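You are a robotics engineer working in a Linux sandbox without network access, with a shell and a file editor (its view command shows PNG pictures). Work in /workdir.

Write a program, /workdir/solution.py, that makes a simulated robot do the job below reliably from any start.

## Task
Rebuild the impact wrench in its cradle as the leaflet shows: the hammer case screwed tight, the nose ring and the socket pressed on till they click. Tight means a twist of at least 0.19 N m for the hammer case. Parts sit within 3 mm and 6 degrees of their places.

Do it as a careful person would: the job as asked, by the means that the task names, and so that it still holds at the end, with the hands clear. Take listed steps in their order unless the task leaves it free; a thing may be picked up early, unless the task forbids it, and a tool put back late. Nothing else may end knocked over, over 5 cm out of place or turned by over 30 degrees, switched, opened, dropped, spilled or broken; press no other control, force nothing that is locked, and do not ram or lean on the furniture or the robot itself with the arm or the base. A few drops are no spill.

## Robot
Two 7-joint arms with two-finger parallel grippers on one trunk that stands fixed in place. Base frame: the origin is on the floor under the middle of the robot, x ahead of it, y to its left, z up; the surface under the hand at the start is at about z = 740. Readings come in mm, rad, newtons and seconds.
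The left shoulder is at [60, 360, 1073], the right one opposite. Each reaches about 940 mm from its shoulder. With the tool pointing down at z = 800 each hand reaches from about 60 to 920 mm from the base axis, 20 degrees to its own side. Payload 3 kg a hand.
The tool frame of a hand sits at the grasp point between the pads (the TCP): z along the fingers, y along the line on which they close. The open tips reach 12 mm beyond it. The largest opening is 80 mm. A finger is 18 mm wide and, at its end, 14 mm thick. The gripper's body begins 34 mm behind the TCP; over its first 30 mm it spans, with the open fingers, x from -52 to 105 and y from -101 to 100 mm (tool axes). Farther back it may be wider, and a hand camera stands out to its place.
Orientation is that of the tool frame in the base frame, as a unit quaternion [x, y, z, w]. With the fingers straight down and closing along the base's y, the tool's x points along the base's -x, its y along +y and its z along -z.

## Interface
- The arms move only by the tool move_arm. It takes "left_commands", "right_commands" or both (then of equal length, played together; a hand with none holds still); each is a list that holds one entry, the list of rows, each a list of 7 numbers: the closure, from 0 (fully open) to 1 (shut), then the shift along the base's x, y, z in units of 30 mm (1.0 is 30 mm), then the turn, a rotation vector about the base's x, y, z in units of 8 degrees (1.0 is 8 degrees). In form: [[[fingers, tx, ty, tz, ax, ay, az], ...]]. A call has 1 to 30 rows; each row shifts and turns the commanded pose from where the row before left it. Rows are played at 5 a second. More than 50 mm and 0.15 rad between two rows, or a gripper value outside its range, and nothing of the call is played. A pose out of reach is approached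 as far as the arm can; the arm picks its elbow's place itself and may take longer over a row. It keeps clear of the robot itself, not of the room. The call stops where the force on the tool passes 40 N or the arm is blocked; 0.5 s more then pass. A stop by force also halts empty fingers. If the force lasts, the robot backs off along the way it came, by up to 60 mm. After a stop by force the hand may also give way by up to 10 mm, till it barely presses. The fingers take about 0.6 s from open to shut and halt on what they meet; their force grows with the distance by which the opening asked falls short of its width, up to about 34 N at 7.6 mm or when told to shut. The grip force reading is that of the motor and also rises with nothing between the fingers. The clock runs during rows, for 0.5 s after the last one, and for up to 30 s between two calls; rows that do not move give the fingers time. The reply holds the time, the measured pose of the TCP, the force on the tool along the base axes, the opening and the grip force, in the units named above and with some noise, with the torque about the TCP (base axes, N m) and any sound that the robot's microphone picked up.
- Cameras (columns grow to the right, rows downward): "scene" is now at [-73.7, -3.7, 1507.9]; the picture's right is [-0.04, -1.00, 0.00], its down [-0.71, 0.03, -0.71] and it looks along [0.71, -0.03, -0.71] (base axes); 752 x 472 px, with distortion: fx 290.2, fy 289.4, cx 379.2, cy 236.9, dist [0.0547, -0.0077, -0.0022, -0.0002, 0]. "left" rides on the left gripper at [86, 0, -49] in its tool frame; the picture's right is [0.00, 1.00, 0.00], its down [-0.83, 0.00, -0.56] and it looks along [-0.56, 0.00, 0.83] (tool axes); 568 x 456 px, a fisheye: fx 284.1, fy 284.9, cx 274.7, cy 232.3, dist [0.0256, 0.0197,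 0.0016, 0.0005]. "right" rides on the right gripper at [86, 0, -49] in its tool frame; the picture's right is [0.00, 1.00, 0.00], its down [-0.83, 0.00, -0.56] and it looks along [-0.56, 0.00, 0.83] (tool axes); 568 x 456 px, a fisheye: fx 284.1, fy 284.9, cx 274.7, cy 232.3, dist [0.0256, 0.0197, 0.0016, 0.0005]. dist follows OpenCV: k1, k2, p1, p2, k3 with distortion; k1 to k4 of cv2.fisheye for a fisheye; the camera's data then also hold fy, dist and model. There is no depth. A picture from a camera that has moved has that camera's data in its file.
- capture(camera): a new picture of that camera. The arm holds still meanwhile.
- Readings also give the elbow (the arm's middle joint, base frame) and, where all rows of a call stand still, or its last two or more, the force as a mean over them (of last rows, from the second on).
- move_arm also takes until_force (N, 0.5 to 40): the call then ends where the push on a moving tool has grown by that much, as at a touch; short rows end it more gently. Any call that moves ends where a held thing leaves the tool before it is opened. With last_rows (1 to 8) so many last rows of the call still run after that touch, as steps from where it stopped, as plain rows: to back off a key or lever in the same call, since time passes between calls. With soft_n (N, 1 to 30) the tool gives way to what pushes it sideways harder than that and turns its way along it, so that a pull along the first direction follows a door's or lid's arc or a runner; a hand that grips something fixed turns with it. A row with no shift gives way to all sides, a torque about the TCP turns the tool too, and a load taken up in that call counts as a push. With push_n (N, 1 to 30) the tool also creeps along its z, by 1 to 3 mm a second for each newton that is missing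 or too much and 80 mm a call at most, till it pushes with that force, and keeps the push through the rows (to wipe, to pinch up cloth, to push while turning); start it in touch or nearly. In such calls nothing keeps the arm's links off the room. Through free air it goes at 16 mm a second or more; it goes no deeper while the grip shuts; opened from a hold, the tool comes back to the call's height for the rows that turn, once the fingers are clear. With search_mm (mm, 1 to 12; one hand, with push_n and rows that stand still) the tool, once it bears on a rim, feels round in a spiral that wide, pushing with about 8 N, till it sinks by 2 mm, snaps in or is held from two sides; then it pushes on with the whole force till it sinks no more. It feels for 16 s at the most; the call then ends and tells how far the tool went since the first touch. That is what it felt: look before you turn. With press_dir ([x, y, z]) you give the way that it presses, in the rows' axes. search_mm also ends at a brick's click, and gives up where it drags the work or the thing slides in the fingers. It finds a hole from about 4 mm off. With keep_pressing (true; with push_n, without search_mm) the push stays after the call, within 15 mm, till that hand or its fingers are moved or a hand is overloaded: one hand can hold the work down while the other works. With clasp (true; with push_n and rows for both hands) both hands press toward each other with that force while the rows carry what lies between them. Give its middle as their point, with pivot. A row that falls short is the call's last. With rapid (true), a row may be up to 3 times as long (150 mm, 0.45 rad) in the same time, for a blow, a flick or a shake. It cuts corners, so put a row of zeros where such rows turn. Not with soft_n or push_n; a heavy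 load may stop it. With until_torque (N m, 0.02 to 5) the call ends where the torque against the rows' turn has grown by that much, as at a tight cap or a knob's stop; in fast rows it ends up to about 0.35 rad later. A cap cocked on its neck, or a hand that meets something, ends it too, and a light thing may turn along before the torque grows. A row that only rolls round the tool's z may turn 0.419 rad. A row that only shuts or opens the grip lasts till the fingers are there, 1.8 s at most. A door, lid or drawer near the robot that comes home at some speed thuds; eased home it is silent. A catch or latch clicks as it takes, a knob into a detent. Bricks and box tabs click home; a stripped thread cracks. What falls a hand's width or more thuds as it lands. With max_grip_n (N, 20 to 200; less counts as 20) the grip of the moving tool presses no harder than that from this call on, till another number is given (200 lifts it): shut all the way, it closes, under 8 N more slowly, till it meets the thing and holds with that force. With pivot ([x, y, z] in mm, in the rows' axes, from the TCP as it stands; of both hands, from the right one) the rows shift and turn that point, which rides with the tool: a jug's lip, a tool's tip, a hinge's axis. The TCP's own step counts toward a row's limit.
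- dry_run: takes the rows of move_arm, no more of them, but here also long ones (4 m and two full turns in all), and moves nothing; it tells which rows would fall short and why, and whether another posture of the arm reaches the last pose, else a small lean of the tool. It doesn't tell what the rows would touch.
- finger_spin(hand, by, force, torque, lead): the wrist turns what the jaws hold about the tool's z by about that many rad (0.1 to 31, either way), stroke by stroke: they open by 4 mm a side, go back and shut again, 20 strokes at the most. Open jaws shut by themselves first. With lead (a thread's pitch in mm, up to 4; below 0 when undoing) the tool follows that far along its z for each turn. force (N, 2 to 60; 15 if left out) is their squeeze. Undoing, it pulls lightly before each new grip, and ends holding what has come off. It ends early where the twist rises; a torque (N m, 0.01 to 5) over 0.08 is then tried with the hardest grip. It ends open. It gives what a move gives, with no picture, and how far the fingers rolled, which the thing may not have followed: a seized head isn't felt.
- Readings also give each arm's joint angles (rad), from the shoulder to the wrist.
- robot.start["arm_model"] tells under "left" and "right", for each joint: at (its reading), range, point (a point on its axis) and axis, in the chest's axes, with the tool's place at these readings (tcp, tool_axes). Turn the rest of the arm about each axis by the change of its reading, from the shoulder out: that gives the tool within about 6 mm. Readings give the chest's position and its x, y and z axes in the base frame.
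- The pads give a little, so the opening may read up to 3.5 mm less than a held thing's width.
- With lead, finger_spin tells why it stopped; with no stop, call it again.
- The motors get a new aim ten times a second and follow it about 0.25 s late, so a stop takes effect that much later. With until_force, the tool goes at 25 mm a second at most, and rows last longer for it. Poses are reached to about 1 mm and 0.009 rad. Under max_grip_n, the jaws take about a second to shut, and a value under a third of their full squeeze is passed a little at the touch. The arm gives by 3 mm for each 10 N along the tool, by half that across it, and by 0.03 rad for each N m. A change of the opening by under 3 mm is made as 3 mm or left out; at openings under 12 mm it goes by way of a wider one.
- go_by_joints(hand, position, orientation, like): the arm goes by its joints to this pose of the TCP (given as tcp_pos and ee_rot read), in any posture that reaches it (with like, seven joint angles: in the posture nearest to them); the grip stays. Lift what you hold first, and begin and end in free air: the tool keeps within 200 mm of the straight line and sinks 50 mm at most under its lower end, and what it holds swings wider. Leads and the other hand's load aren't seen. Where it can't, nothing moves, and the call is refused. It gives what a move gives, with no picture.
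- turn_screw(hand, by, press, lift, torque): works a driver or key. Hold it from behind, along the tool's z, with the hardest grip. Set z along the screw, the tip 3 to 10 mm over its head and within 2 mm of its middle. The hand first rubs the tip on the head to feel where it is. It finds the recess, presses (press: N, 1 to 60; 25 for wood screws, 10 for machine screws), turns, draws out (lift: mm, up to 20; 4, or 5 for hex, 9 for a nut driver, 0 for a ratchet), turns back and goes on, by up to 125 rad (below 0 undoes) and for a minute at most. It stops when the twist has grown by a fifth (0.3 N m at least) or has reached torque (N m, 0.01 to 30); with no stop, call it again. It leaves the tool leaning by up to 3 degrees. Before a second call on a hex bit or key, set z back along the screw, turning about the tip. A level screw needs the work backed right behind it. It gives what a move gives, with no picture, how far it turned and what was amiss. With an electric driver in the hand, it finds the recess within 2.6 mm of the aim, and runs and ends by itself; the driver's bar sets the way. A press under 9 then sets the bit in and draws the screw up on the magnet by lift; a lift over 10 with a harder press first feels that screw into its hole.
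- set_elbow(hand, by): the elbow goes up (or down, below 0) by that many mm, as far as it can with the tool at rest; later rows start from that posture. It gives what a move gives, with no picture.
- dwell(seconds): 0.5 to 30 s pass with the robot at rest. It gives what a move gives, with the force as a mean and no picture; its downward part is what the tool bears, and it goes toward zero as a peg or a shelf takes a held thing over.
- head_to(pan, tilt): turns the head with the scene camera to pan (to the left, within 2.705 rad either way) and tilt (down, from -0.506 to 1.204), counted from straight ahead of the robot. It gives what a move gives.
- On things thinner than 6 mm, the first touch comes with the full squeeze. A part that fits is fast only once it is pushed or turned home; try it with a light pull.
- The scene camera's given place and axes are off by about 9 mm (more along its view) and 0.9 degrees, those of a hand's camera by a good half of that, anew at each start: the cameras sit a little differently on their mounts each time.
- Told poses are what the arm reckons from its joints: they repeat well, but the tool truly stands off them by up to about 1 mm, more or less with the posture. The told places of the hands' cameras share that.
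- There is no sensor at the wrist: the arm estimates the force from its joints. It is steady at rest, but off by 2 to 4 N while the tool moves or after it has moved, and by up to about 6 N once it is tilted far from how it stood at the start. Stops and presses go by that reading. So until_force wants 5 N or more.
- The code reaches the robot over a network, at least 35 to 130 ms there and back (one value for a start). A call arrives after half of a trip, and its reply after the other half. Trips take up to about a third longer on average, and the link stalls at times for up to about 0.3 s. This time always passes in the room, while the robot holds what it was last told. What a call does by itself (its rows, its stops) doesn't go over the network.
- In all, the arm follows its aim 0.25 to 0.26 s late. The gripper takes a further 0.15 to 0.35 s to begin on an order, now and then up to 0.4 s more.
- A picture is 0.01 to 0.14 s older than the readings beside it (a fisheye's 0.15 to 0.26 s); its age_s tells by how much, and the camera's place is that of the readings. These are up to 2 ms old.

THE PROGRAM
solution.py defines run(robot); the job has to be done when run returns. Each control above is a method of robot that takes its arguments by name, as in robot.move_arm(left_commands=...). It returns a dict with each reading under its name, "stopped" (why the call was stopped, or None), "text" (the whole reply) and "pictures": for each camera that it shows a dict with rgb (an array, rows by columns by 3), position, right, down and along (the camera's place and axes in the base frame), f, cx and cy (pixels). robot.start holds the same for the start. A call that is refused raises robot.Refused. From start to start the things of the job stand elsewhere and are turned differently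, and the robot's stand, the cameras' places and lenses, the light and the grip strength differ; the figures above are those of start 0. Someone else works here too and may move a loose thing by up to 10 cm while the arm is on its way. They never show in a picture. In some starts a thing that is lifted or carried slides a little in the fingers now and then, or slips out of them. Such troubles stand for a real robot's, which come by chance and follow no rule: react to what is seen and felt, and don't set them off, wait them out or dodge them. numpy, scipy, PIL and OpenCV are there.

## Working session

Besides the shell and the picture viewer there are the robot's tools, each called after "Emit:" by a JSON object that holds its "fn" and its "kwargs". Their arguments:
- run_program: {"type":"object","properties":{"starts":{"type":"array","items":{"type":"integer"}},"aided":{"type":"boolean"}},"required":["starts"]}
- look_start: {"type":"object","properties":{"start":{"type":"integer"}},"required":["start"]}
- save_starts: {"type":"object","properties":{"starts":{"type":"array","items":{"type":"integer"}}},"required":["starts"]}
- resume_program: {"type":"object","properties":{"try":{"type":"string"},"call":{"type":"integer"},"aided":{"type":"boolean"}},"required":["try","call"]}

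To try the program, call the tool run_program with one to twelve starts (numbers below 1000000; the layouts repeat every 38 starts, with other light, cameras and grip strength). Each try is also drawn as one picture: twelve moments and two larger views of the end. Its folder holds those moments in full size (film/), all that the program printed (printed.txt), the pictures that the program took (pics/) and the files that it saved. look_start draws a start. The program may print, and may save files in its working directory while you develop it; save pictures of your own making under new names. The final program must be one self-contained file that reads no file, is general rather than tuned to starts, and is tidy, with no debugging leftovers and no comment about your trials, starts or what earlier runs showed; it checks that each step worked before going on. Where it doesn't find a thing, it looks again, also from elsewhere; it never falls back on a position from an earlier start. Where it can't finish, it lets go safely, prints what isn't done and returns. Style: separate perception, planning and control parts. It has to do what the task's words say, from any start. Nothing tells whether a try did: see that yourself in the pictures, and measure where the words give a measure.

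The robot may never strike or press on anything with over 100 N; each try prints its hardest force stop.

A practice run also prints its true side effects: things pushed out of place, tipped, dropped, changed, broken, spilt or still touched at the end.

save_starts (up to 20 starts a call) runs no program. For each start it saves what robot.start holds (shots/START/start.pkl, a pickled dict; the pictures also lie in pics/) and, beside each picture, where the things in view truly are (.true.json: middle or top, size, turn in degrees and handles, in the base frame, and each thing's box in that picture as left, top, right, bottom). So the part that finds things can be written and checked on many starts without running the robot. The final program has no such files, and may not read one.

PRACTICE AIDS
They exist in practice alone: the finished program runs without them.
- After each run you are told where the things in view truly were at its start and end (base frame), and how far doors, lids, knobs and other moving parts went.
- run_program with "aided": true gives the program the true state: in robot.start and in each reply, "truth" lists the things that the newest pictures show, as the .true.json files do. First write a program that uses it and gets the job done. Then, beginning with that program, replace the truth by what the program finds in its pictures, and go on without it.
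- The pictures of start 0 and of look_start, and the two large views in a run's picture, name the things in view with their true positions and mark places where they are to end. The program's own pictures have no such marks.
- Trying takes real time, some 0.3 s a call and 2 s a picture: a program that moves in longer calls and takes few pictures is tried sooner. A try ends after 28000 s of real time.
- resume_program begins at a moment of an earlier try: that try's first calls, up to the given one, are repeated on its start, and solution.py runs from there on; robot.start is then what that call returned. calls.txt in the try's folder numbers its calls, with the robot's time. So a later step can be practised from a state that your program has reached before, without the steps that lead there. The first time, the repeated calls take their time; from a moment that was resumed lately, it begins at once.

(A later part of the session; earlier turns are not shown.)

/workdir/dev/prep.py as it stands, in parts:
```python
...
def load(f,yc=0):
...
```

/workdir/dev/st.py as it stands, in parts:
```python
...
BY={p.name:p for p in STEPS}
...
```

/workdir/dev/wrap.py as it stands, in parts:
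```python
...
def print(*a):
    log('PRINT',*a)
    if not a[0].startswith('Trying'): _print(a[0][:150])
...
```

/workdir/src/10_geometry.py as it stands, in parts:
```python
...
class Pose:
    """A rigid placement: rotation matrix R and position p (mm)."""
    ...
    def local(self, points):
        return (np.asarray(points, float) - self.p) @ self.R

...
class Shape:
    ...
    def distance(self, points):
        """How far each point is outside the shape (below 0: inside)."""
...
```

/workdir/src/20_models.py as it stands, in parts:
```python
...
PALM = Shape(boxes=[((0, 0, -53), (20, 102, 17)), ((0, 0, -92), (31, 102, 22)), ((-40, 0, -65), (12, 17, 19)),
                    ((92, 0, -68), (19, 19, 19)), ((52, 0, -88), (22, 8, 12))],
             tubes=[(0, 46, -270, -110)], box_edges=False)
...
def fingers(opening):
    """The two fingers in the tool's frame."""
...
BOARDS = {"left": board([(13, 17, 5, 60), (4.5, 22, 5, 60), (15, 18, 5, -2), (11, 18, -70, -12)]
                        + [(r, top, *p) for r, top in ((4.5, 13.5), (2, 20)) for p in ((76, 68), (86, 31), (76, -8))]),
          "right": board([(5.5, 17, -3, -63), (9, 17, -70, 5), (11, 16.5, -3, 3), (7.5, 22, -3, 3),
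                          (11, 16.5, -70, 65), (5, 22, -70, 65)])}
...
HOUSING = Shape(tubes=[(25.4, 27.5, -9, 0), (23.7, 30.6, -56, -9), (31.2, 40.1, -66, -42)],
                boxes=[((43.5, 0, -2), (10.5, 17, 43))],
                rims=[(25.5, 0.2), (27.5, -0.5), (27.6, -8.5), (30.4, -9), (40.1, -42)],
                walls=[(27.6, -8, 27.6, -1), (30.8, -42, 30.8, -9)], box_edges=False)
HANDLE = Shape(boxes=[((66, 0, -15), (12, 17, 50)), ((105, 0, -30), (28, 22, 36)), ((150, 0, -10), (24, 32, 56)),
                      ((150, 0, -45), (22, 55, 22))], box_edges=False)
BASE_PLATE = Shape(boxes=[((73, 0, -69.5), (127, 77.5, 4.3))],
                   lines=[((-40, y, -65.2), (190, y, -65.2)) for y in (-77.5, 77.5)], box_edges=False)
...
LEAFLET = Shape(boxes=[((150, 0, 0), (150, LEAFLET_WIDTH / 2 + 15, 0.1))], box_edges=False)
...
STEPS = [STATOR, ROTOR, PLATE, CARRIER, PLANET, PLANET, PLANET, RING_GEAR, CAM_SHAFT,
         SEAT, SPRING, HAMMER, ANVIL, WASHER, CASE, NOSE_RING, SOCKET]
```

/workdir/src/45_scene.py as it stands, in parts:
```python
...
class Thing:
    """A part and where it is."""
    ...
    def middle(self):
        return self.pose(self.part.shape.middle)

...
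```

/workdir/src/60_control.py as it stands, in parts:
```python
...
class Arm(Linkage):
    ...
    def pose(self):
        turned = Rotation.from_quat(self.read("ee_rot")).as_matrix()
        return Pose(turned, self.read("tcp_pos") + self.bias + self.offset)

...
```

View /workdir/pics/a.png

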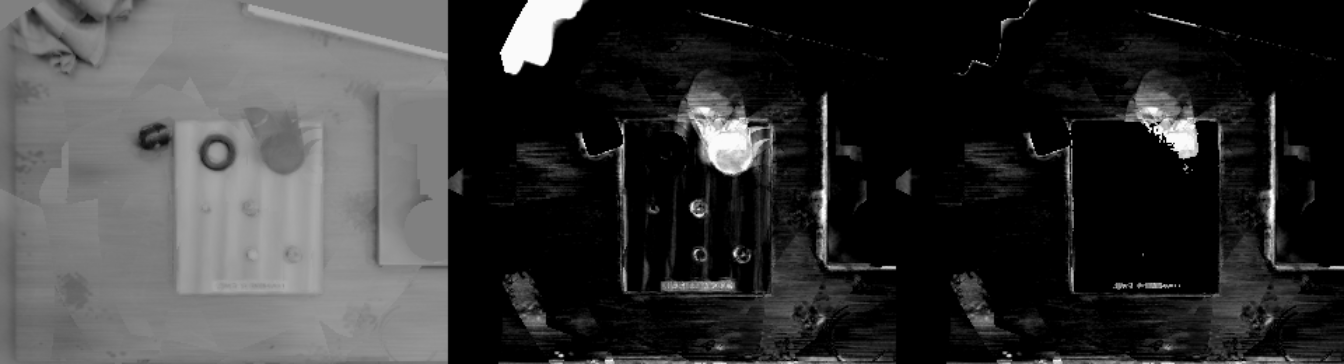

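```bash
cd /workdir && cat src/70_survey.py; sed -n 95,157p src/30_view.py
```

```text
# ======================================================================
# The first look round
# ======================================================================

# Camera places for the survey of the left half: yaw, lean, x and y from the bore, and the opening.
SURVEY = [(0, 0, -175, 135, 10), (0, 0, -175, 400, 80), (-90, 0, -105, 500, 45), (-90, 0, -25, 330, 80),
          (-90, 0, 95, 480, 10), (-70, 10, 125, 300, 45), (0, 15, 35, 400, 80), (0, 20, 75, 135, 80),
          (50, 0, 25, 150, 45), (70, 0, -115, 150, 80)]
CLOSE_SURVEY = [(0, 0, -150, 60, 80), (-60, 0, -20, 170, 80)]
ASIDES = [(0, 0, 0), (-30, 25, 0), (20, -20, -15)]


def survey_pose(side, bore, stop):
    yaw, lean, x, y, _ = stop
    return camera_at((bore[0] + x, bore[1] + y * SIDES[side], TABLE + 230), yaw * SIDES[side], lean)


def find_wrench(arms, pictures):
    """Roughly the middle of the red wrench, from the first pictures or else from other places."""
    red = red_middle([View(pictures[arm.side], 80, NOMINAL_MOUNT) for arm in arms])
    for x, y in ((480, 170), (640, 200), (480, 380)):
        if red is None:
            move_together(arms, [camera_at((x, y * SIDES[arm.side], TABLE + 330)) for arm in arms], still=5)
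            red = red_middle([arm.look() for arm in arms])
    if red is None:
        raise GiveUp("the wrench is not to be found")
    return red


def take_survey(arms, bore):
    """For each side, the pictures from the survey's places."""
    views = {arm.side: [] for arm in arms}
    for stop in SURVEY:
        for arm in arms:
            arm.set_opening(stop[-1])
        move_together(arms, [survey_pose(arm.side, bore, stop) for arm in arms], still=5)
        for arm in arms:
            views[arm.side].append(arm.look())
    return views


def adjust_arm(arm, views, red):
    """Learns the arm's camera and the table from its views. Returns the housing as this arm sees it."""
    x, y = int(red[0]), sorted(int(red[1]) + SIDES[arm.side] * dy for dy in (-50, 550))
    arm.align_readings(views)
    found = calibrate(views, (x - 250, x + 230, *y), TABLE)
    if found is None:
        raise Mishap(f"the {arm.side} camera could not be calibrated")
    arm.mount, table = found
    arm.shift_frame((TABLE - table) * UP, views)
    arm.table_tone = Chart(views, (x - 240, x + 160, *y), TABLE).table_tone()
    for view in views:
        view.table_tone = arm.table_tone
    housing = find_housing(views, red)
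    if housing.score < 0.25:
        raise Mishap(f"the {arm.side} camera does not show the housing")
    return housing.pose


def map_bench(arms, views, red):
    """Finds the housing, the boards, the leaflet and the parts, in one frame for both arms."""
    seen = [adjust_arm(arm, views[arm.side], red) for arm in arms]
    housing = Pose(turn(UP, np.mean([pose.yaw for pose in seen])), np.mean([pose.p for pose in seen], 0))
    if np.linalg.norm(seen[0].p - seen[1].p) > 6:
        raise Mishap("the two hands see the housing in different places")
    for arm, pose in zip(arms, seen):
        arm.shift_frame((housing.p - pose.p) * (1, 1, 0), views[arm.side])
    charts = {side: half_chart(views[side], housing, side) for side in SIDES}
    boards = {side: find_board(views[side], charts[side], BOARDS[side]).pose for side in SIDES}
    bench = Bench(housing, boards, find_leaflet(list(charts.values()), housing))
    first_hammer_part = STEPS.index(SEAT)
    bench.explore("left", views["left"], STEPS[:first_hammer_part], False)
    bench.explore("right", views["right"], STEPS[first_hammer_part:], False)
    return bench


def survey(arms, pictures):
    """The bench, looked over again from a little aside if the pictures do not tell enough."""
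    red = find_wrench(arms, pictures)
    for aside in ASIDES:
        try:
            return map_bench(arms, take_survey(arms, red - RED_FROM_BORE * level(0) + aside), red)
        except Mishap as mishap:
            print(f"Looking again: {mishap}.")
    raise GiveUp("the bench could not be made out")
        if shape is not PALM or np.linalg.norm(pose.p - view.tool.p) > 10:
            hidden |= shape.hides(pose.local(points), pose.local(view.eye), grow)
    return hidden


def visible_edges(view, shape, pose, step, screens=()):
    """Points, pixels and picture normals of the shape's edges that the view shows."""
    points, tangents = shape.outline(pose.local(view.eye), step)
    points, tangents = pose(points), tangents @ pose.R.T
    keep = view.shows(points) & (np.abs(np.sum(tangents * unit(points - view.eye), 1)) < 0.96)
    keep &= ~screened(view, points, screens)
    points, tangents = points[keep], tangents[keep]
    pixels = view.project(points)
    along = unit(view.project(points + 0.1 * tangents) - pixels)
    return points, pixels, along[:, ::-1] * [1, -1]


def pixel_rates(view, points, pixels, normals):
    """How far each edge moves along its normal (pixels) for 1 mm along the base's axes."""
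    moved = view.project(points + 0.1 * np.eye(3)[:, None])
    return np.sum((moved - pixels) * normals, -1).T / 0.1


@dataclass
class Fit:
    """A pose found in pictures; score is the share of the shape's edges that were seen there."""
    pose: Pose
    score: float


def fit_pose(views, shape, start, shift=(9, 9, 9), twist=(30, 30, 30), axes=np.eye(3), screens=(),
             reaches=(5, 4, 3, 2, 1.5, 1.5), step=1.5, expected=None):
    """Moves the shape from start until its edges lie on the pictures' edges.

    shift (mm) and twist (degrees) tell how far, along axes, it may be from the expected pose.
    """
    expected = expected or start
    middle = shape.middle
    frame = np.kron(np.eye(2), axes.T)
    prior = frame.T @ np.diag(1 / np.r_[shift, np.radians(twist)] ** 2) @ frame
    pose, score = start, 0.0
    for reach in reaches:
        about, rows, gaps, clear = pose(middle), [], [], []
        for view in views:
            points, pixels, normals = visible_edges(view, shape, pose, step, screens)
            if len(points):
                gap, strength = view.edge_offsets(pixels, normals, reach)
                rates = pixel_rates(view, points, pixels, normals)
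                rows.append(np.c_[rates, np.cross(points - about, rates)])
                gaps.append(gap)
                clear.append(strength)
        if not rows:
            return Fit(pose, 0.0)
        rows, gaps, clear = np.vstack(rows), np.concatenate(gaps), np.concatenate(clear)
        off = np.r_[about - expected(middle), Rotation.from_matrix(pose.R @ expected.R.T).as_rotvec()]
        move = np.zeros(6)
        for width in (0.6 * reach, 0.4 * reach, 0.3 * reach):
            weight = clear / (1 + ((gaps - rows @ move) / width) ** 2) ** 2
            weighted = rows.T * weight
            move = np.linalg.solve(weighted @ rows + prior, weighted @ gaps - prior @ off)
        pose = pose.turned(Rotation.from_rotvec(move[3:]).as_matrix(), about).shifted(move[:3])
        score = float(np.mean(clear * np.exp(-((gaps - rows @ move) / 0.9) ** 2)))
    return Fit(pose, score / shape.clarity)
```

```bash
cd /workdir && grep -n -i "loose\|review\|case" runs/033_start29/printed.txt | cut -c1-260 | head -50; grep -n "def distance" -A22 src/10_geometry.py
```

```text
1:Stopping: the hammer case could not be built in. Not built in: hammer case, nose ring, socket.
165:    def distance(self, points):
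166-        """How far each point is outside the shape (below 0: inside)."""
167-        best = np.full(len(points), np.inf)
168-        if len(self.tubes):
169-            r_in, r_out, z0, z1, x, y = self.tubes.T[:, :, None]
170-            r = np.hypot(points[:, 0] - x, points[:, 1] - y)
171-            a = np.maximum(r - r_out, np.where(r_in > 0, r_in - r, -np.inf))
172-            b = np.maximum(points[:, 2] - z1, z0 - points[:, 2])
173-            outside = np.hypot(np.maximum(a, 0), np.maximum(b, 0))
174-            best = (outside + np.minimum(np.maximum(a, b), 0)).min(0)
175-        if len(self.boxes):
176-            q = np.abs(points - self.boxes[:, :1]) - self.boxes[:, 1:]
177-            outside = np.linalg.norm(np.maximum(q, 0), axis=-1)
178-            best = np.minimum(best, (outside + np.minimum(q.max(-1), 0)).min(0))
179-        return best
180-
181-    def surface(self, step):
182-        """Points all over the shape, step mm apart at most."""
183-        def span(low, high):
184-            return np.linspace(low, high, 2 + int((high - low) / step))
185-
186-        points = []
187-        for r_in, r_out, z0, z1, x, y in self.tubes:
```

```bash
cd /workdir && cat dev/wrap.py | head -120; ls runs/033_start29/views*; ls runs/033_start31/views*
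```

```text
# ---------------------------------------------------------------- development wrapper
import os,sys,json,pickle,time,traceback
np.set_printoptions(precision=2,suppress=True,linewidth=170)
CFG=json.load(open('/workdir/dev/cfg.json')) if os.path.exists('/workdir/dev/cfg.json') else {}
LOG=open('log.txt','w',buffering=1); T0=time.time()
import builtins
def log(*a,**k): builtins.print(*a,file=LOG,**k)
BY={p.name:p for p in STEPS}
def pp(P): return f'{P.p} t{P.tilt:.1f}@{heading(P.axis):.0f} y{P.yaw:.1f}'
class Proxy:
    def __init__(s,r): s._r=r; s.n=CFG.get('call',0); s.start=r.start; s.Refused=r.Refused; s.truth={}
    def __getattr__(s,name):
        f=getattr(s._r,name)
        def g(**k):
            rep=f(**k); s.n+=1
            for t in rep.get('truth') or []: s.truth[t['name'],len([1 for x in rep['truth'][:rep['truth'].index(t)] if x['name']==t['name']])]=t
            if name!='capture':
                h=k.get('hand') or ('left' if 'left_commands' in k else 'right'); rows=len(k.get(h+'_commands',[[]])[0])
                o={a:b for a,b in k.items() if not a.endswith('commands') and a not in('hand','like','position','orientation')}
                extra={a:b for a,b in rep.items() if not a.startswith(('left','right','chest','head')) and a not in('clock','text','pictures','truth') and not a.startswith(('stopped','hardest','stops so'))}
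                if name=='dry_run': log(f'   #{s.n} dry',rep['text'][:300])
                else: log(f"   #{s.n} {name[:6]} {h[0]}{rows} {o or ''} {np.array(rep[h+'_tcp_pos'])} F{np.array(rep[h+'_contact_force'])} w{rep[h+'_gripper_width']} E{rep[h+'_elbow'][1]:.0f},{rep[h+'_elbow'][2]:.0f} q{rep[h+'_joint angles'][4]:.1f},{rep[h+'_joint angles'][5]:.1f}",(rep['stopped'] or '').replace('the force on the tool changed by as much as was asked; the commanded pose now lies on the row\'s line, as far along as the tool got','touch'),extra or '')
                if name not in('move_arm','dry_run','go_by_joints') or k.get('until_force',0)>20: log('      ',rep['text'].split('head pan')[-1][:400].replace('\n',' | '))
            return rep
        return g
def tile(v,c,s,pts=None,n=280,gamma=.65):
    c=np.array(c,float); z=unit(c-v.eye); x=unit(np.cross(z,UP)); y=np.cross(z,x)
    a=np.linspace(-s,s,n); uv=v.project(c+a[None,:,None]*x+a[:,None,None]*y)
    im=(255*(sample(v.rgb,uv,cv2.INTER_CUBIC)[...,::-1]/255.)**gamma).astype(np.uint8).copy()
    for P,col in zip(pts or [],((0,255,0),(0,255,255))):
        d=P-v.eye; d=d*(np.linalg.norm(c-v.eye)/(d@z))[:,None]; q=(np.c_[d@x,d@y]/s+1)/2*(n-1)
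        for p in q: cv2.circle(im,(int(p[0]*8),int(p[1]*8)),6,col,-1,cv2.LINE_AA,3)
    return im
TILES=[]; JOB=None
def pack(v): return dict(rgb=cv2.imencode('.png',v.rgb)[1],focal=v.focal,centre=v.centre,dist=v.dist,tool=(v.tool.R,v.tool.p),camera=(v.camera.R,v.camera.p),opening=v.opening,table_tone=v.table_tone)
def names(solids):
    key={id(p.shape):p.name for p in STEPS}; key.update({id(HOUSING):'HOUSING',id(HANDLE):'HANDLE',id(BASE_PLATE):'BASE_PLATE',id(PALM):'PALM',id(BOARDS['left']):'left',id(BOARDS['right']):'right',id(LEAFLET):'LEAFLET'})
    return [(key.get(id(s)) or float(2*s.boxes[3,0,1]-14),p.R,p.p) for s,p in solids]
def record(tag,views,t,screens,**more):
    n=JOB.robot.n; log(f'  {tag} {t.part.name[:7]} {pp(t.pose)} s{t.score:.2f}')
    pickle.dump(dict(views=[pack(v) for v in views],part=t.part.name,pose=(t.pose.R,t.pose.p),screens=names(screens),score=t.score,**more),open(f'v{n:04d}_{tag}.pkl','wb'))
    for v in views:
        im=tile(v,t.middle,t.part.shape.radius*1.15+8,[visible_edges(v,t.part.shape,t.pose,3.,screens)[0]],n=220)
        cv2.putText(im,f'{n} {tag} {t.score:.2f}',(2,12),0,.45,(255,255,255),1); cv2.imwrite(f't{n:04d}_{tag}_{views.index(v)}.png',im)
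def hook(name,after):
    f=globals()[name]
    def g(*a,**k):
        t=time.time(); r=f(*a,**k); g.time+=time.time()-t; after(r,*a,**k); return r
    g.time=0; globals()[name]=g
def caller(): return sys._getframe(3).f_code.co_name
hook('recognise',lambda r,v,t,a,b,sc:record('rec',v,r,sc,prior=(t.pose.R,t.pose.p)))
hook('refit',lambda r,v,t,sc,*a,**k:caller() in('recognise','fit_seated','review','<genexpr>','square_turn') or record(caller()[:7],v,r,sc,prior=(t.pose.R,t.pose.p)))
hook('fit_seated',lambda r,v,part,home,sc:(record('seated',v,r,sc,prior=(home.R,home.p)),log('     off',r.pose.p-home.p)))
def _held(r,v,part,held,sc):
    record('held',v,r,sc,held=(held.R,held.p)); e=v[0].tool@held
    log('     slid',(r.middle-e(part.shape.middle))@v[0].tool.R,np.degrees(Rotation.from_matrix(r.pose.R@e.R.T).as_rotvec())@v[0].tool.R)
hook('fit_held',_held)
_reg=register
def register(v,*a):
    e=v.eye; s=_reg(v,*a); log(f'     reg {v.eye-e} s{s:.2f}'); return s
hook('best_shove',lambda r,*a:log('  shove',r and (r.tool.p,r.opening,r.shift)))
hook('best_plan',lambda r,arm,*a:log('  plan',r and f'cost {r.cost:.1f} grasp {r.grasp.tool.p} lean {lean_of(r.grasp.tool):.0f} yaw {arm.wrist_turn(r.grasp.tool)[0]:.0f} home {pp(r.setting.home)} fall {r.setting.fall:.1f}'))
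hook('find_parts',lambda r,*a,**k:[log('  found',t.part.name,t.middle.round(),f't{t.pose.tilt:.0f} s{t.score:.2f}') for t in r])
hook('square_turn',lambda r,v,p:(record('square',v[:1],p,[]),log('  square',np.array(r))))
hook('fit_square',lambda r,v,a,sc:record('drive',v,r,sc,prior=(a.pose.R,a.pose.p)))
hook('groove_strength',lambda r,*a:log(f'  groove {r:.3f}'))
hook('plan_route',lambda r,a,g,f,rel:r is None and log('  NO ROUTE',a.posture,pp(a.aim),pp(f),a.best_posture(f,rel)) or r and r.stops and log('  swing',a.posture,'>',r.stops[-1][1]))
hook('find_board',lambda r,*a:log('  board',pp(r.pose),f's{r.score:.2f}'))
hook('reading_errors',lambda r,*a:log('  readings',*r))
hook('find_housing',lambda r,*a:log('  housing',pp(r.pose),r.score))
_M=Mishap.__init__
def _init(s,*a): Exception.__init__(s,*a); log('  MISHAP',*a)
Mishap.__init__=_init
def save(job):
    b=job.bench; P=lambda p:(p.R,p.p); T=lambda L:[(t.part.name,t.pose.R,t.pose.p,t.score) for t in L]
    pickle.dump(dict(housing=P(b.housing),boards=[P(p) for _,p in b.grounds[:2]],leaflet=P(b.fixtures[2][1]),loose=T(b.loose),stack=T(b.stack),
        bare={k:(c.points[0,0],m) for k,(c,m) in b.bare.items()},
        arms={k:dict(mount=P(a.mount),aim=P(a.aim),offset=a.offset,bias=a.bias,told_shift=a.told_shift,asked_opening=a.asked_opening,table_tone=a.table_tone) for k,a in job.arms.items()},
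        worker=job.worker.side,searches=job.searches,attempts=job.attempts,doubt=job.work_in_doubt,barred=[P(p) for p in b.barred],
        readings={k:v for k,v in job.arms['left'].readings.items() if k.startswith(('left','right'))}),open(f's{job.robot.n:04d}.pkl','wb'))
def restore(job,f):
    d=pickle.load(open(f,'rb')); T=lambda L:[Thing(BY[n],Pose(R,p),s) for n,R,p,s in L]
    b=job.bench=Bench(Pose(*d['housing']),{h:Pose(*p) for h,p in zip(SIDES,d['boards'])},Pose(*d['leaflet'])); b.loose=T(d['loose']); b.stack=T(d['stack'])
    for k,(c0,m) in d['bare'].items():
        c=Chart.__new__(Chart); c.points=c0+2.*np.dstack([*np.indices(m.shape),0*m]); c.count=m; b.bare[k]=c,m
    job.arms['left'].readings.update(d['readings'])
    for k,a in job.arms.items():
        a.__dict__.update(d['arms'][k]); a.mount=Pose(*a.mount); a.aim=Pose(*a.aim)
        if 'closure' in d['arms'][k]: a.asked_opening=80*(1-a.closure)
    job.worker=job.arms[d.get('worker','left')]; job.searches=d.get('searches',0); job.attempts=d.get('attempts',0); job.work_in_doubt=d.get('doubt',False); b.barred+=[Pose(*p) for p in d.get('barred',[])]
    return b
class Halt(BaseException): pass
_adv=Job.advance
def advance(job):
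    if not job.worker.load: save(job)
    log(f'STEP {len(job.bench.stack)} {job.bench.next_part.name} call {job.robot.n} t={time.time()-T0:.0f}s cpu={time.process_time():.0f}'+' DOUBT'*bool(job.work_in_doubt))
    if len(job.bench.stack)>=CFG.get('until',99): raise Halt
    return _adv(job)
Job.advance=advance
_mb=map_bench
def map_bench(arms,views,red):
    b=_mb(arms,views,red); pickle.dump({k:[pack(v) for v in V] for k,V in views.items()},open('views.pkl','wb')); return b
_rv=Bench.review
def review(b,side,views):
    pickle.dump({side:[pack(v) for v in views]},open(f'views{JOB.robot.n:04d}.pkl','wb')); log('  SEARCH',side,[p.name for p in b.missing]); return _rv(b,side,views)
Bench.review=review
_Job=Job.__init__
def _j(job,robot):
    global JOB; JOB=job; _Job(job,robot)
Job.__init__=_j
if 'state' in CFG: survey=lambda *a:restore(JOB,CFG['state'])
_run=run; _print=builtins.print
def print(*a):
    log('PRINT',*a)
    if not a[0].startswith('Trying'): _print(a[0][:150])
def run(robot):
    p=Proxy(robot)
    try: _run(p)
runs/033_start29/views.pkl
runs/033_start29/views0338.pkl
runs/033_start29/views0378.pkl
runs/033_start29/views0433.pkl
runs/033_start29/views0489.pkl
runs/033_start29/views0546.pkl
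runs/033_start29/views0571.pkl
runs/033_start29/views0596.pkl
runs/033_start31/views.pkl
runs/033_start31/views0065.pkl
runs/033_start31/views0205.pkl
runs/033_start31/views0428.pkl
runs/033_start31/views0457.pkl
runs/033_start31/views0482.pkl
runs/033_start31/views0507.pkl
runs/033_start31/views0534.pkl
runs/033_start31/views0561.pkl
```

```bash
cd /workdir && grep -n "found\|SEARCH\|  rec \|STEP 14" runs/033_start29/log.txt | tail -70 | cut -c1-150
```

```text
173:  rec planet  [780.4  289.43 755.47] t0.0@96 y-0.1 s0.55
195:  rec ring ge [771.44 194.61 749.76] t0.0@72 y144.0 s0.66
217:  rec cam sha [644.82 388.98 741.5 ] t0.0@75 y110.2 s0.74
240:  rec spring  [ 629.87 -199.93  756.57] t0.0@79 y-90.0 s0.51
263:  rec spring [ 799.55 -148.89  744.48] t21.2@96 y98.0 s0.57
272:  rec spring [ 799.14 -149.07  744.67] t20.9@93 y97.8 s0.54
295:  rec hammer [ 617.85 -319.24  771.04] t180.0@101 y-118.2 s0.54
331:  rec hammer [569.64 -61.04 739.86] t0.0@-162 y62.6 s0.60
353:  rec anvil [ 564.9  -201.25  751.41] t94.9@152 y163.3 s0.45
380:  rec thrust  [ 696.72 -261.94  757.26] t0.0@-146 y135.1 s0.60
406:  rec thrust  [665.12   2.45 877.83] t6.9@-46 y-45.1 s0.47
407:STEP 14 hammer case call 308 t=740s cpu=123
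410:  rec hammer  [767.11 -90.28 781.64] t75.8@90 y90.4 s0.24
411:STEP 14 hammer case call 312 t=747s cpu=125
427:  SEARCH right ['hammer case']
429:STEP 14 hammer case call 338 t=796s cpu=145
436:  rec hammer  [617.71   4.3  837.32] t91.1@-0 y-0.1 s0.38
437:STEP 14 hammer case call 342 t=807s cpu=147
441:  rec hammer  [616.23   3.43 836.73] t90.4@0 y0.1 s0.37
452:STEP 14 hammer case call 349 t=823s cpu=152 DOUBT
459:STEP 14 hammer case call 354 t=831s cpu=153
472:  SEARCH left []
474:  found hammer case [664.  57. 773.] t98 s0.28
475:STEP 14 hammer case call 378 t=879s cpu=175
478:  rec hammer  [652.66  -7.59 787.5 ] t105.4@90 y89.7 s0.33
485:STEP 14 hammer case call 385 t=896s cpu=178
488:  rec hammer  [637.89  79.68 775.54] t93.1@-90 y-90.0 s0.38
499:STEP 14 hammer case call 391 t=907s cpu=181
502:  rec hammer  [639.28  79.04 775.11] t94.1@-90 y-90.1 s0.35
513:STEP 14 hammer case call 397 t=918s cpu=184
516:  rec hammer  [664.63  11.5  745.45] t3.5@-114 y-90.1 s0.45
521:STEP 14 hammer case call 401 t=925s cpu=187 DOUBT
532:STEP 14 hammer case call 409 t=934s cpu=189
545:  SEARCH left []
547:  found hammer case [645.  52. 768.] t90 s0.31
548:STEP 14 hammer case call 433 t=980s cpu=209
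551:  rec hammer  [638.47  84.85 768.58] t80.0@-90 y-90.6 s0.36
562:STEP 14 hammer case call 439 t=998s cpu=212
565:  rec hammer  [649.08  87.11 777.5 ] t79.8@-90 y-90.2 s0.43
576:STEP 14 hammer case call 445 t=1011s cpu=216
579:  rec hammer  [637.65  80.51 774.48] t91.5@-90 y-90.1 s0.42
590:STEP 14 hammer case call 451 t=1021s cpu=220
593:  rec hammer  [638.94  79.38 775.56] t94.0@-90 y-90.1 s0.36
604:STEP 14 hammer case call 457 t=1032s cpu=223
607:  rec hammer  [647.85  78.61 770.72] t93.7@-91 y-91.5 s0.34
618:STEP 14 hammer case call 463 t=1042s cpu=226
634:  SEARCH left []
636:  found hammer case [655.  56. 773.] t91 s0.29
637:STEP 14 hammer case call 489 t=1091s cpu=251
640:  rec hammer  [645.33  87.42 773.61] t77.1@-91 y-91.3 s0.39
651:STEP 14 hammer case call 495 t=1113s cpu=255
655:  rec hammer  [637.16  80.88 774.83] t90.5@-90 y-90.3 s0.40
666:STEP 14 hammer case call 502 t=1125s cpu=258
669:  rec hammer  [638.03  79.35 776.19] t93.8@-90 y-90.0 s0.38
680:STEP 14 hammer case call 508 t=1135s cpu=262
683:  rec hammer  [635.62  79.07 778.69] t94.3@-90 y-90.1 s0.35
694:STEP 14 hammer case call 514 t=1146s cpu=265
697:  rec hammer  [648.14  78.95 773.19] t93.5@-91 y-91.4 s0.36
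708:STEP 14 hammer case call 520 t=1156s cpu=269
724:  SEARCH left []
726:STEP 14 hammer case call 546 t=1199s cpu=289
740:  SEARCH right ['hammer case']
742:STEP 14 hammer case call 571 t=1252s cpu=313
756:  SEARCH left ['hammer case']
758:  found hammer case [645.  52. 768.] t90 s0.31
759:STEP 14 hammer case call 596 t=1305s cpu=336
762:  rec hammer  [655.96  83.45 768.38] t76.6@-90 y-90.4 s0.46
773:STEP 14 hammer case call 602 t=1322s cpu=341
776:  rec hammer  [644.1   26.65 749.75] t17.5@-52 y-45.3 s0.37
781:STEP 14 hammer case call 606 t=1330s cpu=344 DOUBT
```

```bash
cd /workdir/dev && cat > t52.py <<'E'
from st import *
rows=[]
for run in sorted(glob.glob('/workdir/runs/03[0-3]*'))+sorted(glob.glob('/workdir/runs/02[6-9]*')):
    for f in sorted(glob.glob(run+'/v*_rec.pkl')):
        d=pickle.load(open(f,'rb')); K=dict(HOUSING=HOUSING,CRADLE=HANDLE,HANDLE=HANDLE,BASE_PLATE=BASE_PLATE,PALM=PALM,LEAFLET=LEAFLET,**BOARDS,**{p.name:p.shape for p in STEPS})
        sc=[(n,K[n] if isinstance(n,str) else fingers(n),Pose(R,p)) for n,R,p in d['screens']]
        t=Thing(BY[d['part']],Pose(*d['pose']),d['score'])
        if t.score<0.28: continue
        P=t.pose(t.part.shape.skin)
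        D=np.array([s.distance(p.local(P)) for n,s,p in sc]); m=D.min(0)
        rows.append(((m<-1.5).mean(),(m<-2.5).mean(),m.min(),sc[D.min(1).argmin()][0],f[14:],t.part.name,t.middle.round(),round(t.pose.tilt),round(t.score,2)))
print(len(rows))
for r in sorted(rows,key=lambda r:-r[0])[:70]: print('%.3f %.3f %.1f'%r[:3],*r[3:])
E
python3 t52.py
```

```text
841
0.251 0.215 -9.9 HOUSING 033_start29/v0342_rec.pkl hammer case [664.   4. 836.] 91 0.38
0.246 0.172 -9.3 HOUSING 033_start29/v0347_rec.pkl hammer case [663.   3. 836.] 90 0.37
0.227 0.138 -11.2 rotor 033_start29/v0518_rec.pkl hammer case [647.  32. 770.] 94 0.36
0.213 0.119 -4.4 HOUSING 033_start29/v0401_rec.pkl hammer case [663.   9. 792.] 3 0.45
0.210 0.125 -11.1 rotor 033_start29/v0600_rec.pkl hammer case [656.  38. 779.] 77 0.46
0.200 0.120 -11.1 rotor 033_start29/v0461_rec.pkl hammer case [647.  32. 768.] 94 0.34
0.196 0.132 -9.4 rotor 033_start29/v0395_rec.pkl hammer case [639.  32. 772.] 94 0.35
0.192 0.124 -9.6 rotor 033_start29/v0455_rec.pkl hammer case [639.  33. 772.] 94 0.36
0.185 0.134 -8.4 rotor 033_start29/v0449_rec.pkl hammer case [638.  34. 773.] 91 0.42
0.185 0.126 -8.5 rotor 033_start29/v0389_rec.pkl hammer case [638.  33. 773.] 93 0.38
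0.180 0.120 -9.0 rotor 033_start29/v0506_rec.pkl hammer case [638.  33. 773.] 94 0.38
0.171 0.117 -7.7 rotor 033_start29/v0500_rec.pkl hammer case [637.  34. 774.] 91 0.4
0.156 0.083 -8.4 rotor 033_start29/v0437_rec.pkl hammer case [638.  39. 777.] 80 0.36
0.154 0.092 -5.5 bearing plate 033_start29/v0382_rec.pkl hammer case [653.  37. 775.] 105 0.33
0.152 0.095 -11.3 rotor 033_start29/v0443_rec.pkl hammer case [649.  41. 786.] 80 0.43
0.133 0.070 -8.1 rotor 033_start29/v0606_rec.pkl hammer case [653.  16. 794.] 17 0.37
0.130 0.076 -8.7 rotor 033_start29/v0493_rec.pkl hammer case [644.  42. 784.] 77 0.39
0.128 0.074 -8.4 rotor 033_start29/v0512_rec.pkl hammer case [636.  32. 775.] 94 0.35
0.087 0.037 -3.2 right 033_start22/v0253_rec.pkl hammer [ 608. -439.  757.] 180 0.58
0.087 0.087 -3.0 right 033_start22/v0265_rec.pkl hammer [ 710. -289.  757.] 180 0.55
0.087 0.037 -3.2 right 033_start29/v0234_rec.pkl hammer [ 618. -319.  757.] 180 0.54
0.080 0.052 -4.5 right 029_start7/v0348_rec.pkl hammer case [ 794. -190.  770.] 91 0.52
0.070 0.044 -4.4 left 032_start14/v0071_rec.pkl rotor [644. 385. 751.] 103 0.4
0.047 0.032 -4.0 left 032_start14/v0053_rec.pkl rotor [644. 384. 751.] 93 0.41
0.040 0.000 -1.9 anvil 033_start29/v0308_rec.pkl thrust washer [665.   2. 879.] 7 0.47
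0.038 0.021 -3.2 left 032_start14/v0061_rec.pkl rotor [645. 380. 751.] 92 0.42
0.017 0.011 -3.7 right 032_start14/v0286_rec.pkl anvil [ 581. -264.  772.] 16 0.33
0.014 0.003 -3.9 left 032_start17/v0035_rec.pkl stator [687. 227. 765.] 0 0.57
0.009 0.000 -1.7 left 030_start1/v0177_rec.pkl planet gear [777. 324. 759.] 0 0.54
0.009 0.000 -1.5 left 032_start16/v0140_rec.pkl planet gear [785. 246. 760.] 0 0.6
0.009 0.000 -2.0 left 032_start16/v0159_rec.pkl planet gear [775. 286. 760.] 0 0.57
0.009 0.000 -1.6 left 032_start19/v0142_rec.pkl planet gear [766. 321. 759.] 6 0.46
0.009 0.000 -1.7 left 033_start28/v0140_rec.pkl planet gear [785. 345. 759.] 0 0.58
0.009 0.000 -1.6 left 033_start30/v0172_rec.pkl planet gear [776. 286. 759.] 0 0.47
0.009 0.000 -1.5 left 026_start8/v0162_rec.pkl planet gear [776. 258. 760.] 0 0.65
0.009 0.000 -1.8 left 027_start18/v0218_rec.pkl planet gear [756. 243. 759.] 0 0.6
0.009 0.000 -1.6 left 029_start5/v0147_rec.pkl planet gear [779. 338. 759.] 0 0.54
0.008 0.002 -2.8 right 029_start7/v0372_rec.pkl nose ring [ 707. -346.  755.] 0 0.58
0.005 0.002 -2.9 anvil 033_start31/v0432_rec.pkl socket [676. -12. 926.] 39 0.31
0.003 0.000 -1.9 right 032_start27/v0367_rec.pkl hammer [ 597. -290.  760.] 15 0.49
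0.000 0.000 0.1 left 030_start1/v0035_rec.pkl stator [614. 354. 765.] 0 0.6
0.000 0.000 0.0 left 030_start1/v0069_rec.pkl stator [621. 311. 765.] 0 0.6
0.000 0.000 -0.4 left 030_start1/v0087_rec.pkl rotor [672. 159. 780.] 0 0.52
0.000 0.000 0.5 left 030_start1/v0104_rec.pkl bearing plate [782. 142. 754.] 20 0.47
0.000 0.000 0.6 left 030_start1/v0122_rec.pkl planet carrier [838. 285. 755.] 19 0.48
0.000 0.000 -1.1 left 030_start1/v0141_rec.pkl planet gear [785. 283. 759.] 0 0.5
0.000 0.000 -0.7 left 030_start1/v0160_rec.pkl planet gear [772. 246. 759.] 0 0.59
0.000 0.000 0.4 left 030_start1/v0194_rec.pkl ring gear [612. 193. 756.] 0 0.5
0.000 0.000 1.1 left 030_start1/v0211_rec.pkl cam shaft [725. 357. 775.] 0 0.44
0.000 0.000 0.9 right 030_start1/v0229_rec.pkl spring seat [ 624. -197.  761.] 0 0.57
0.000 0.000 1.8 right 030_start1/v0248_rec.pkl spring [ 577. -169.  761.] 0 0.51
0.000 0.000 0.0 right 030_start1/v0265_rec.pkl hammer [ 598. -357.  763.] 0 0.49
0.000 0.000 12.2 right 030_start1/v0284_rec.pkl anvil [ 532. -274.  750.] 94 0.47
0.000 0.000 1.4 right 030_start1/v0321_rec.pkl anvil [ 645. -135.  750.] 95 0.36
0.000 0.000 -0.2 right 030_start1/v0333_rec.pkl anvil [ 688. -195.  758.] 94 0.46
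0.000 0.000 0.6 right 030_start1/v0351_rec.pkl anvil [ 689. -195.  759.] 94 0.47
0.000 0.000 0.2 right 030_start1/v0393_rec.pkl anvil [ 689. -195.  758.] 94 0.47
0.000 0.000 1.1 right 030_start1/v0412_rec.pkl thrust washer [ 689. -262.  759.] 0 0.61
0.000 0.000 0.1 right 030_start1/v0430_rec.pkl hammer case [ 796. -183.  778.] 91 0.57
0.000 0.000 8.8 socket 030_start1/v0443_rec.pkl hammer case [ 640. -432.  769.] 91 0.54
0.000 0.000 0.4 right 030_start1/v0473_rec.pkl nose ring [ 765. -313.  755.] 0 0.6
0.000 0.000 95.4 right 030_start1/v0529_rec.pkl socket [ 759. -482.  755.] 89 0.59
0.000 0.000 1.2 right 030_start1/v0546_rec.pkl socket [ 699. -188.  764.] 90 0.65
0.000 0.000 0.1 left 030_start10/v0036_rec.pkl stator [668. 359. 765.] 0 0.63
0.000 0.000 0.4 left 030_start10/v0053_rec.pkl rotor [592. 278. 781.] 0 0.68
0.000 0.000 0.1 left 030_start10/v0070_rec.pkl bearing plate [699. 168. 755.] 0 0.59
0.000 0.000 1.2 left 030_start10/v0088_rec.pkl planet carrier [624. 187. 759.] 0 0.61
0.000 0.000 -0.7 left 030_start10/v0107_rec.pkl planet gear [785. 296. 759.] 0 0.58
0.000 0.000 -1.1 left 030_start10/v0127_rec.pkl planet gear [775. 336. 759.] 0 0.49
0.000 0.000 -0.4 left 030_start10/v0144_rec.pkl planet gear [775. 258. 759.] 0 0.57
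```

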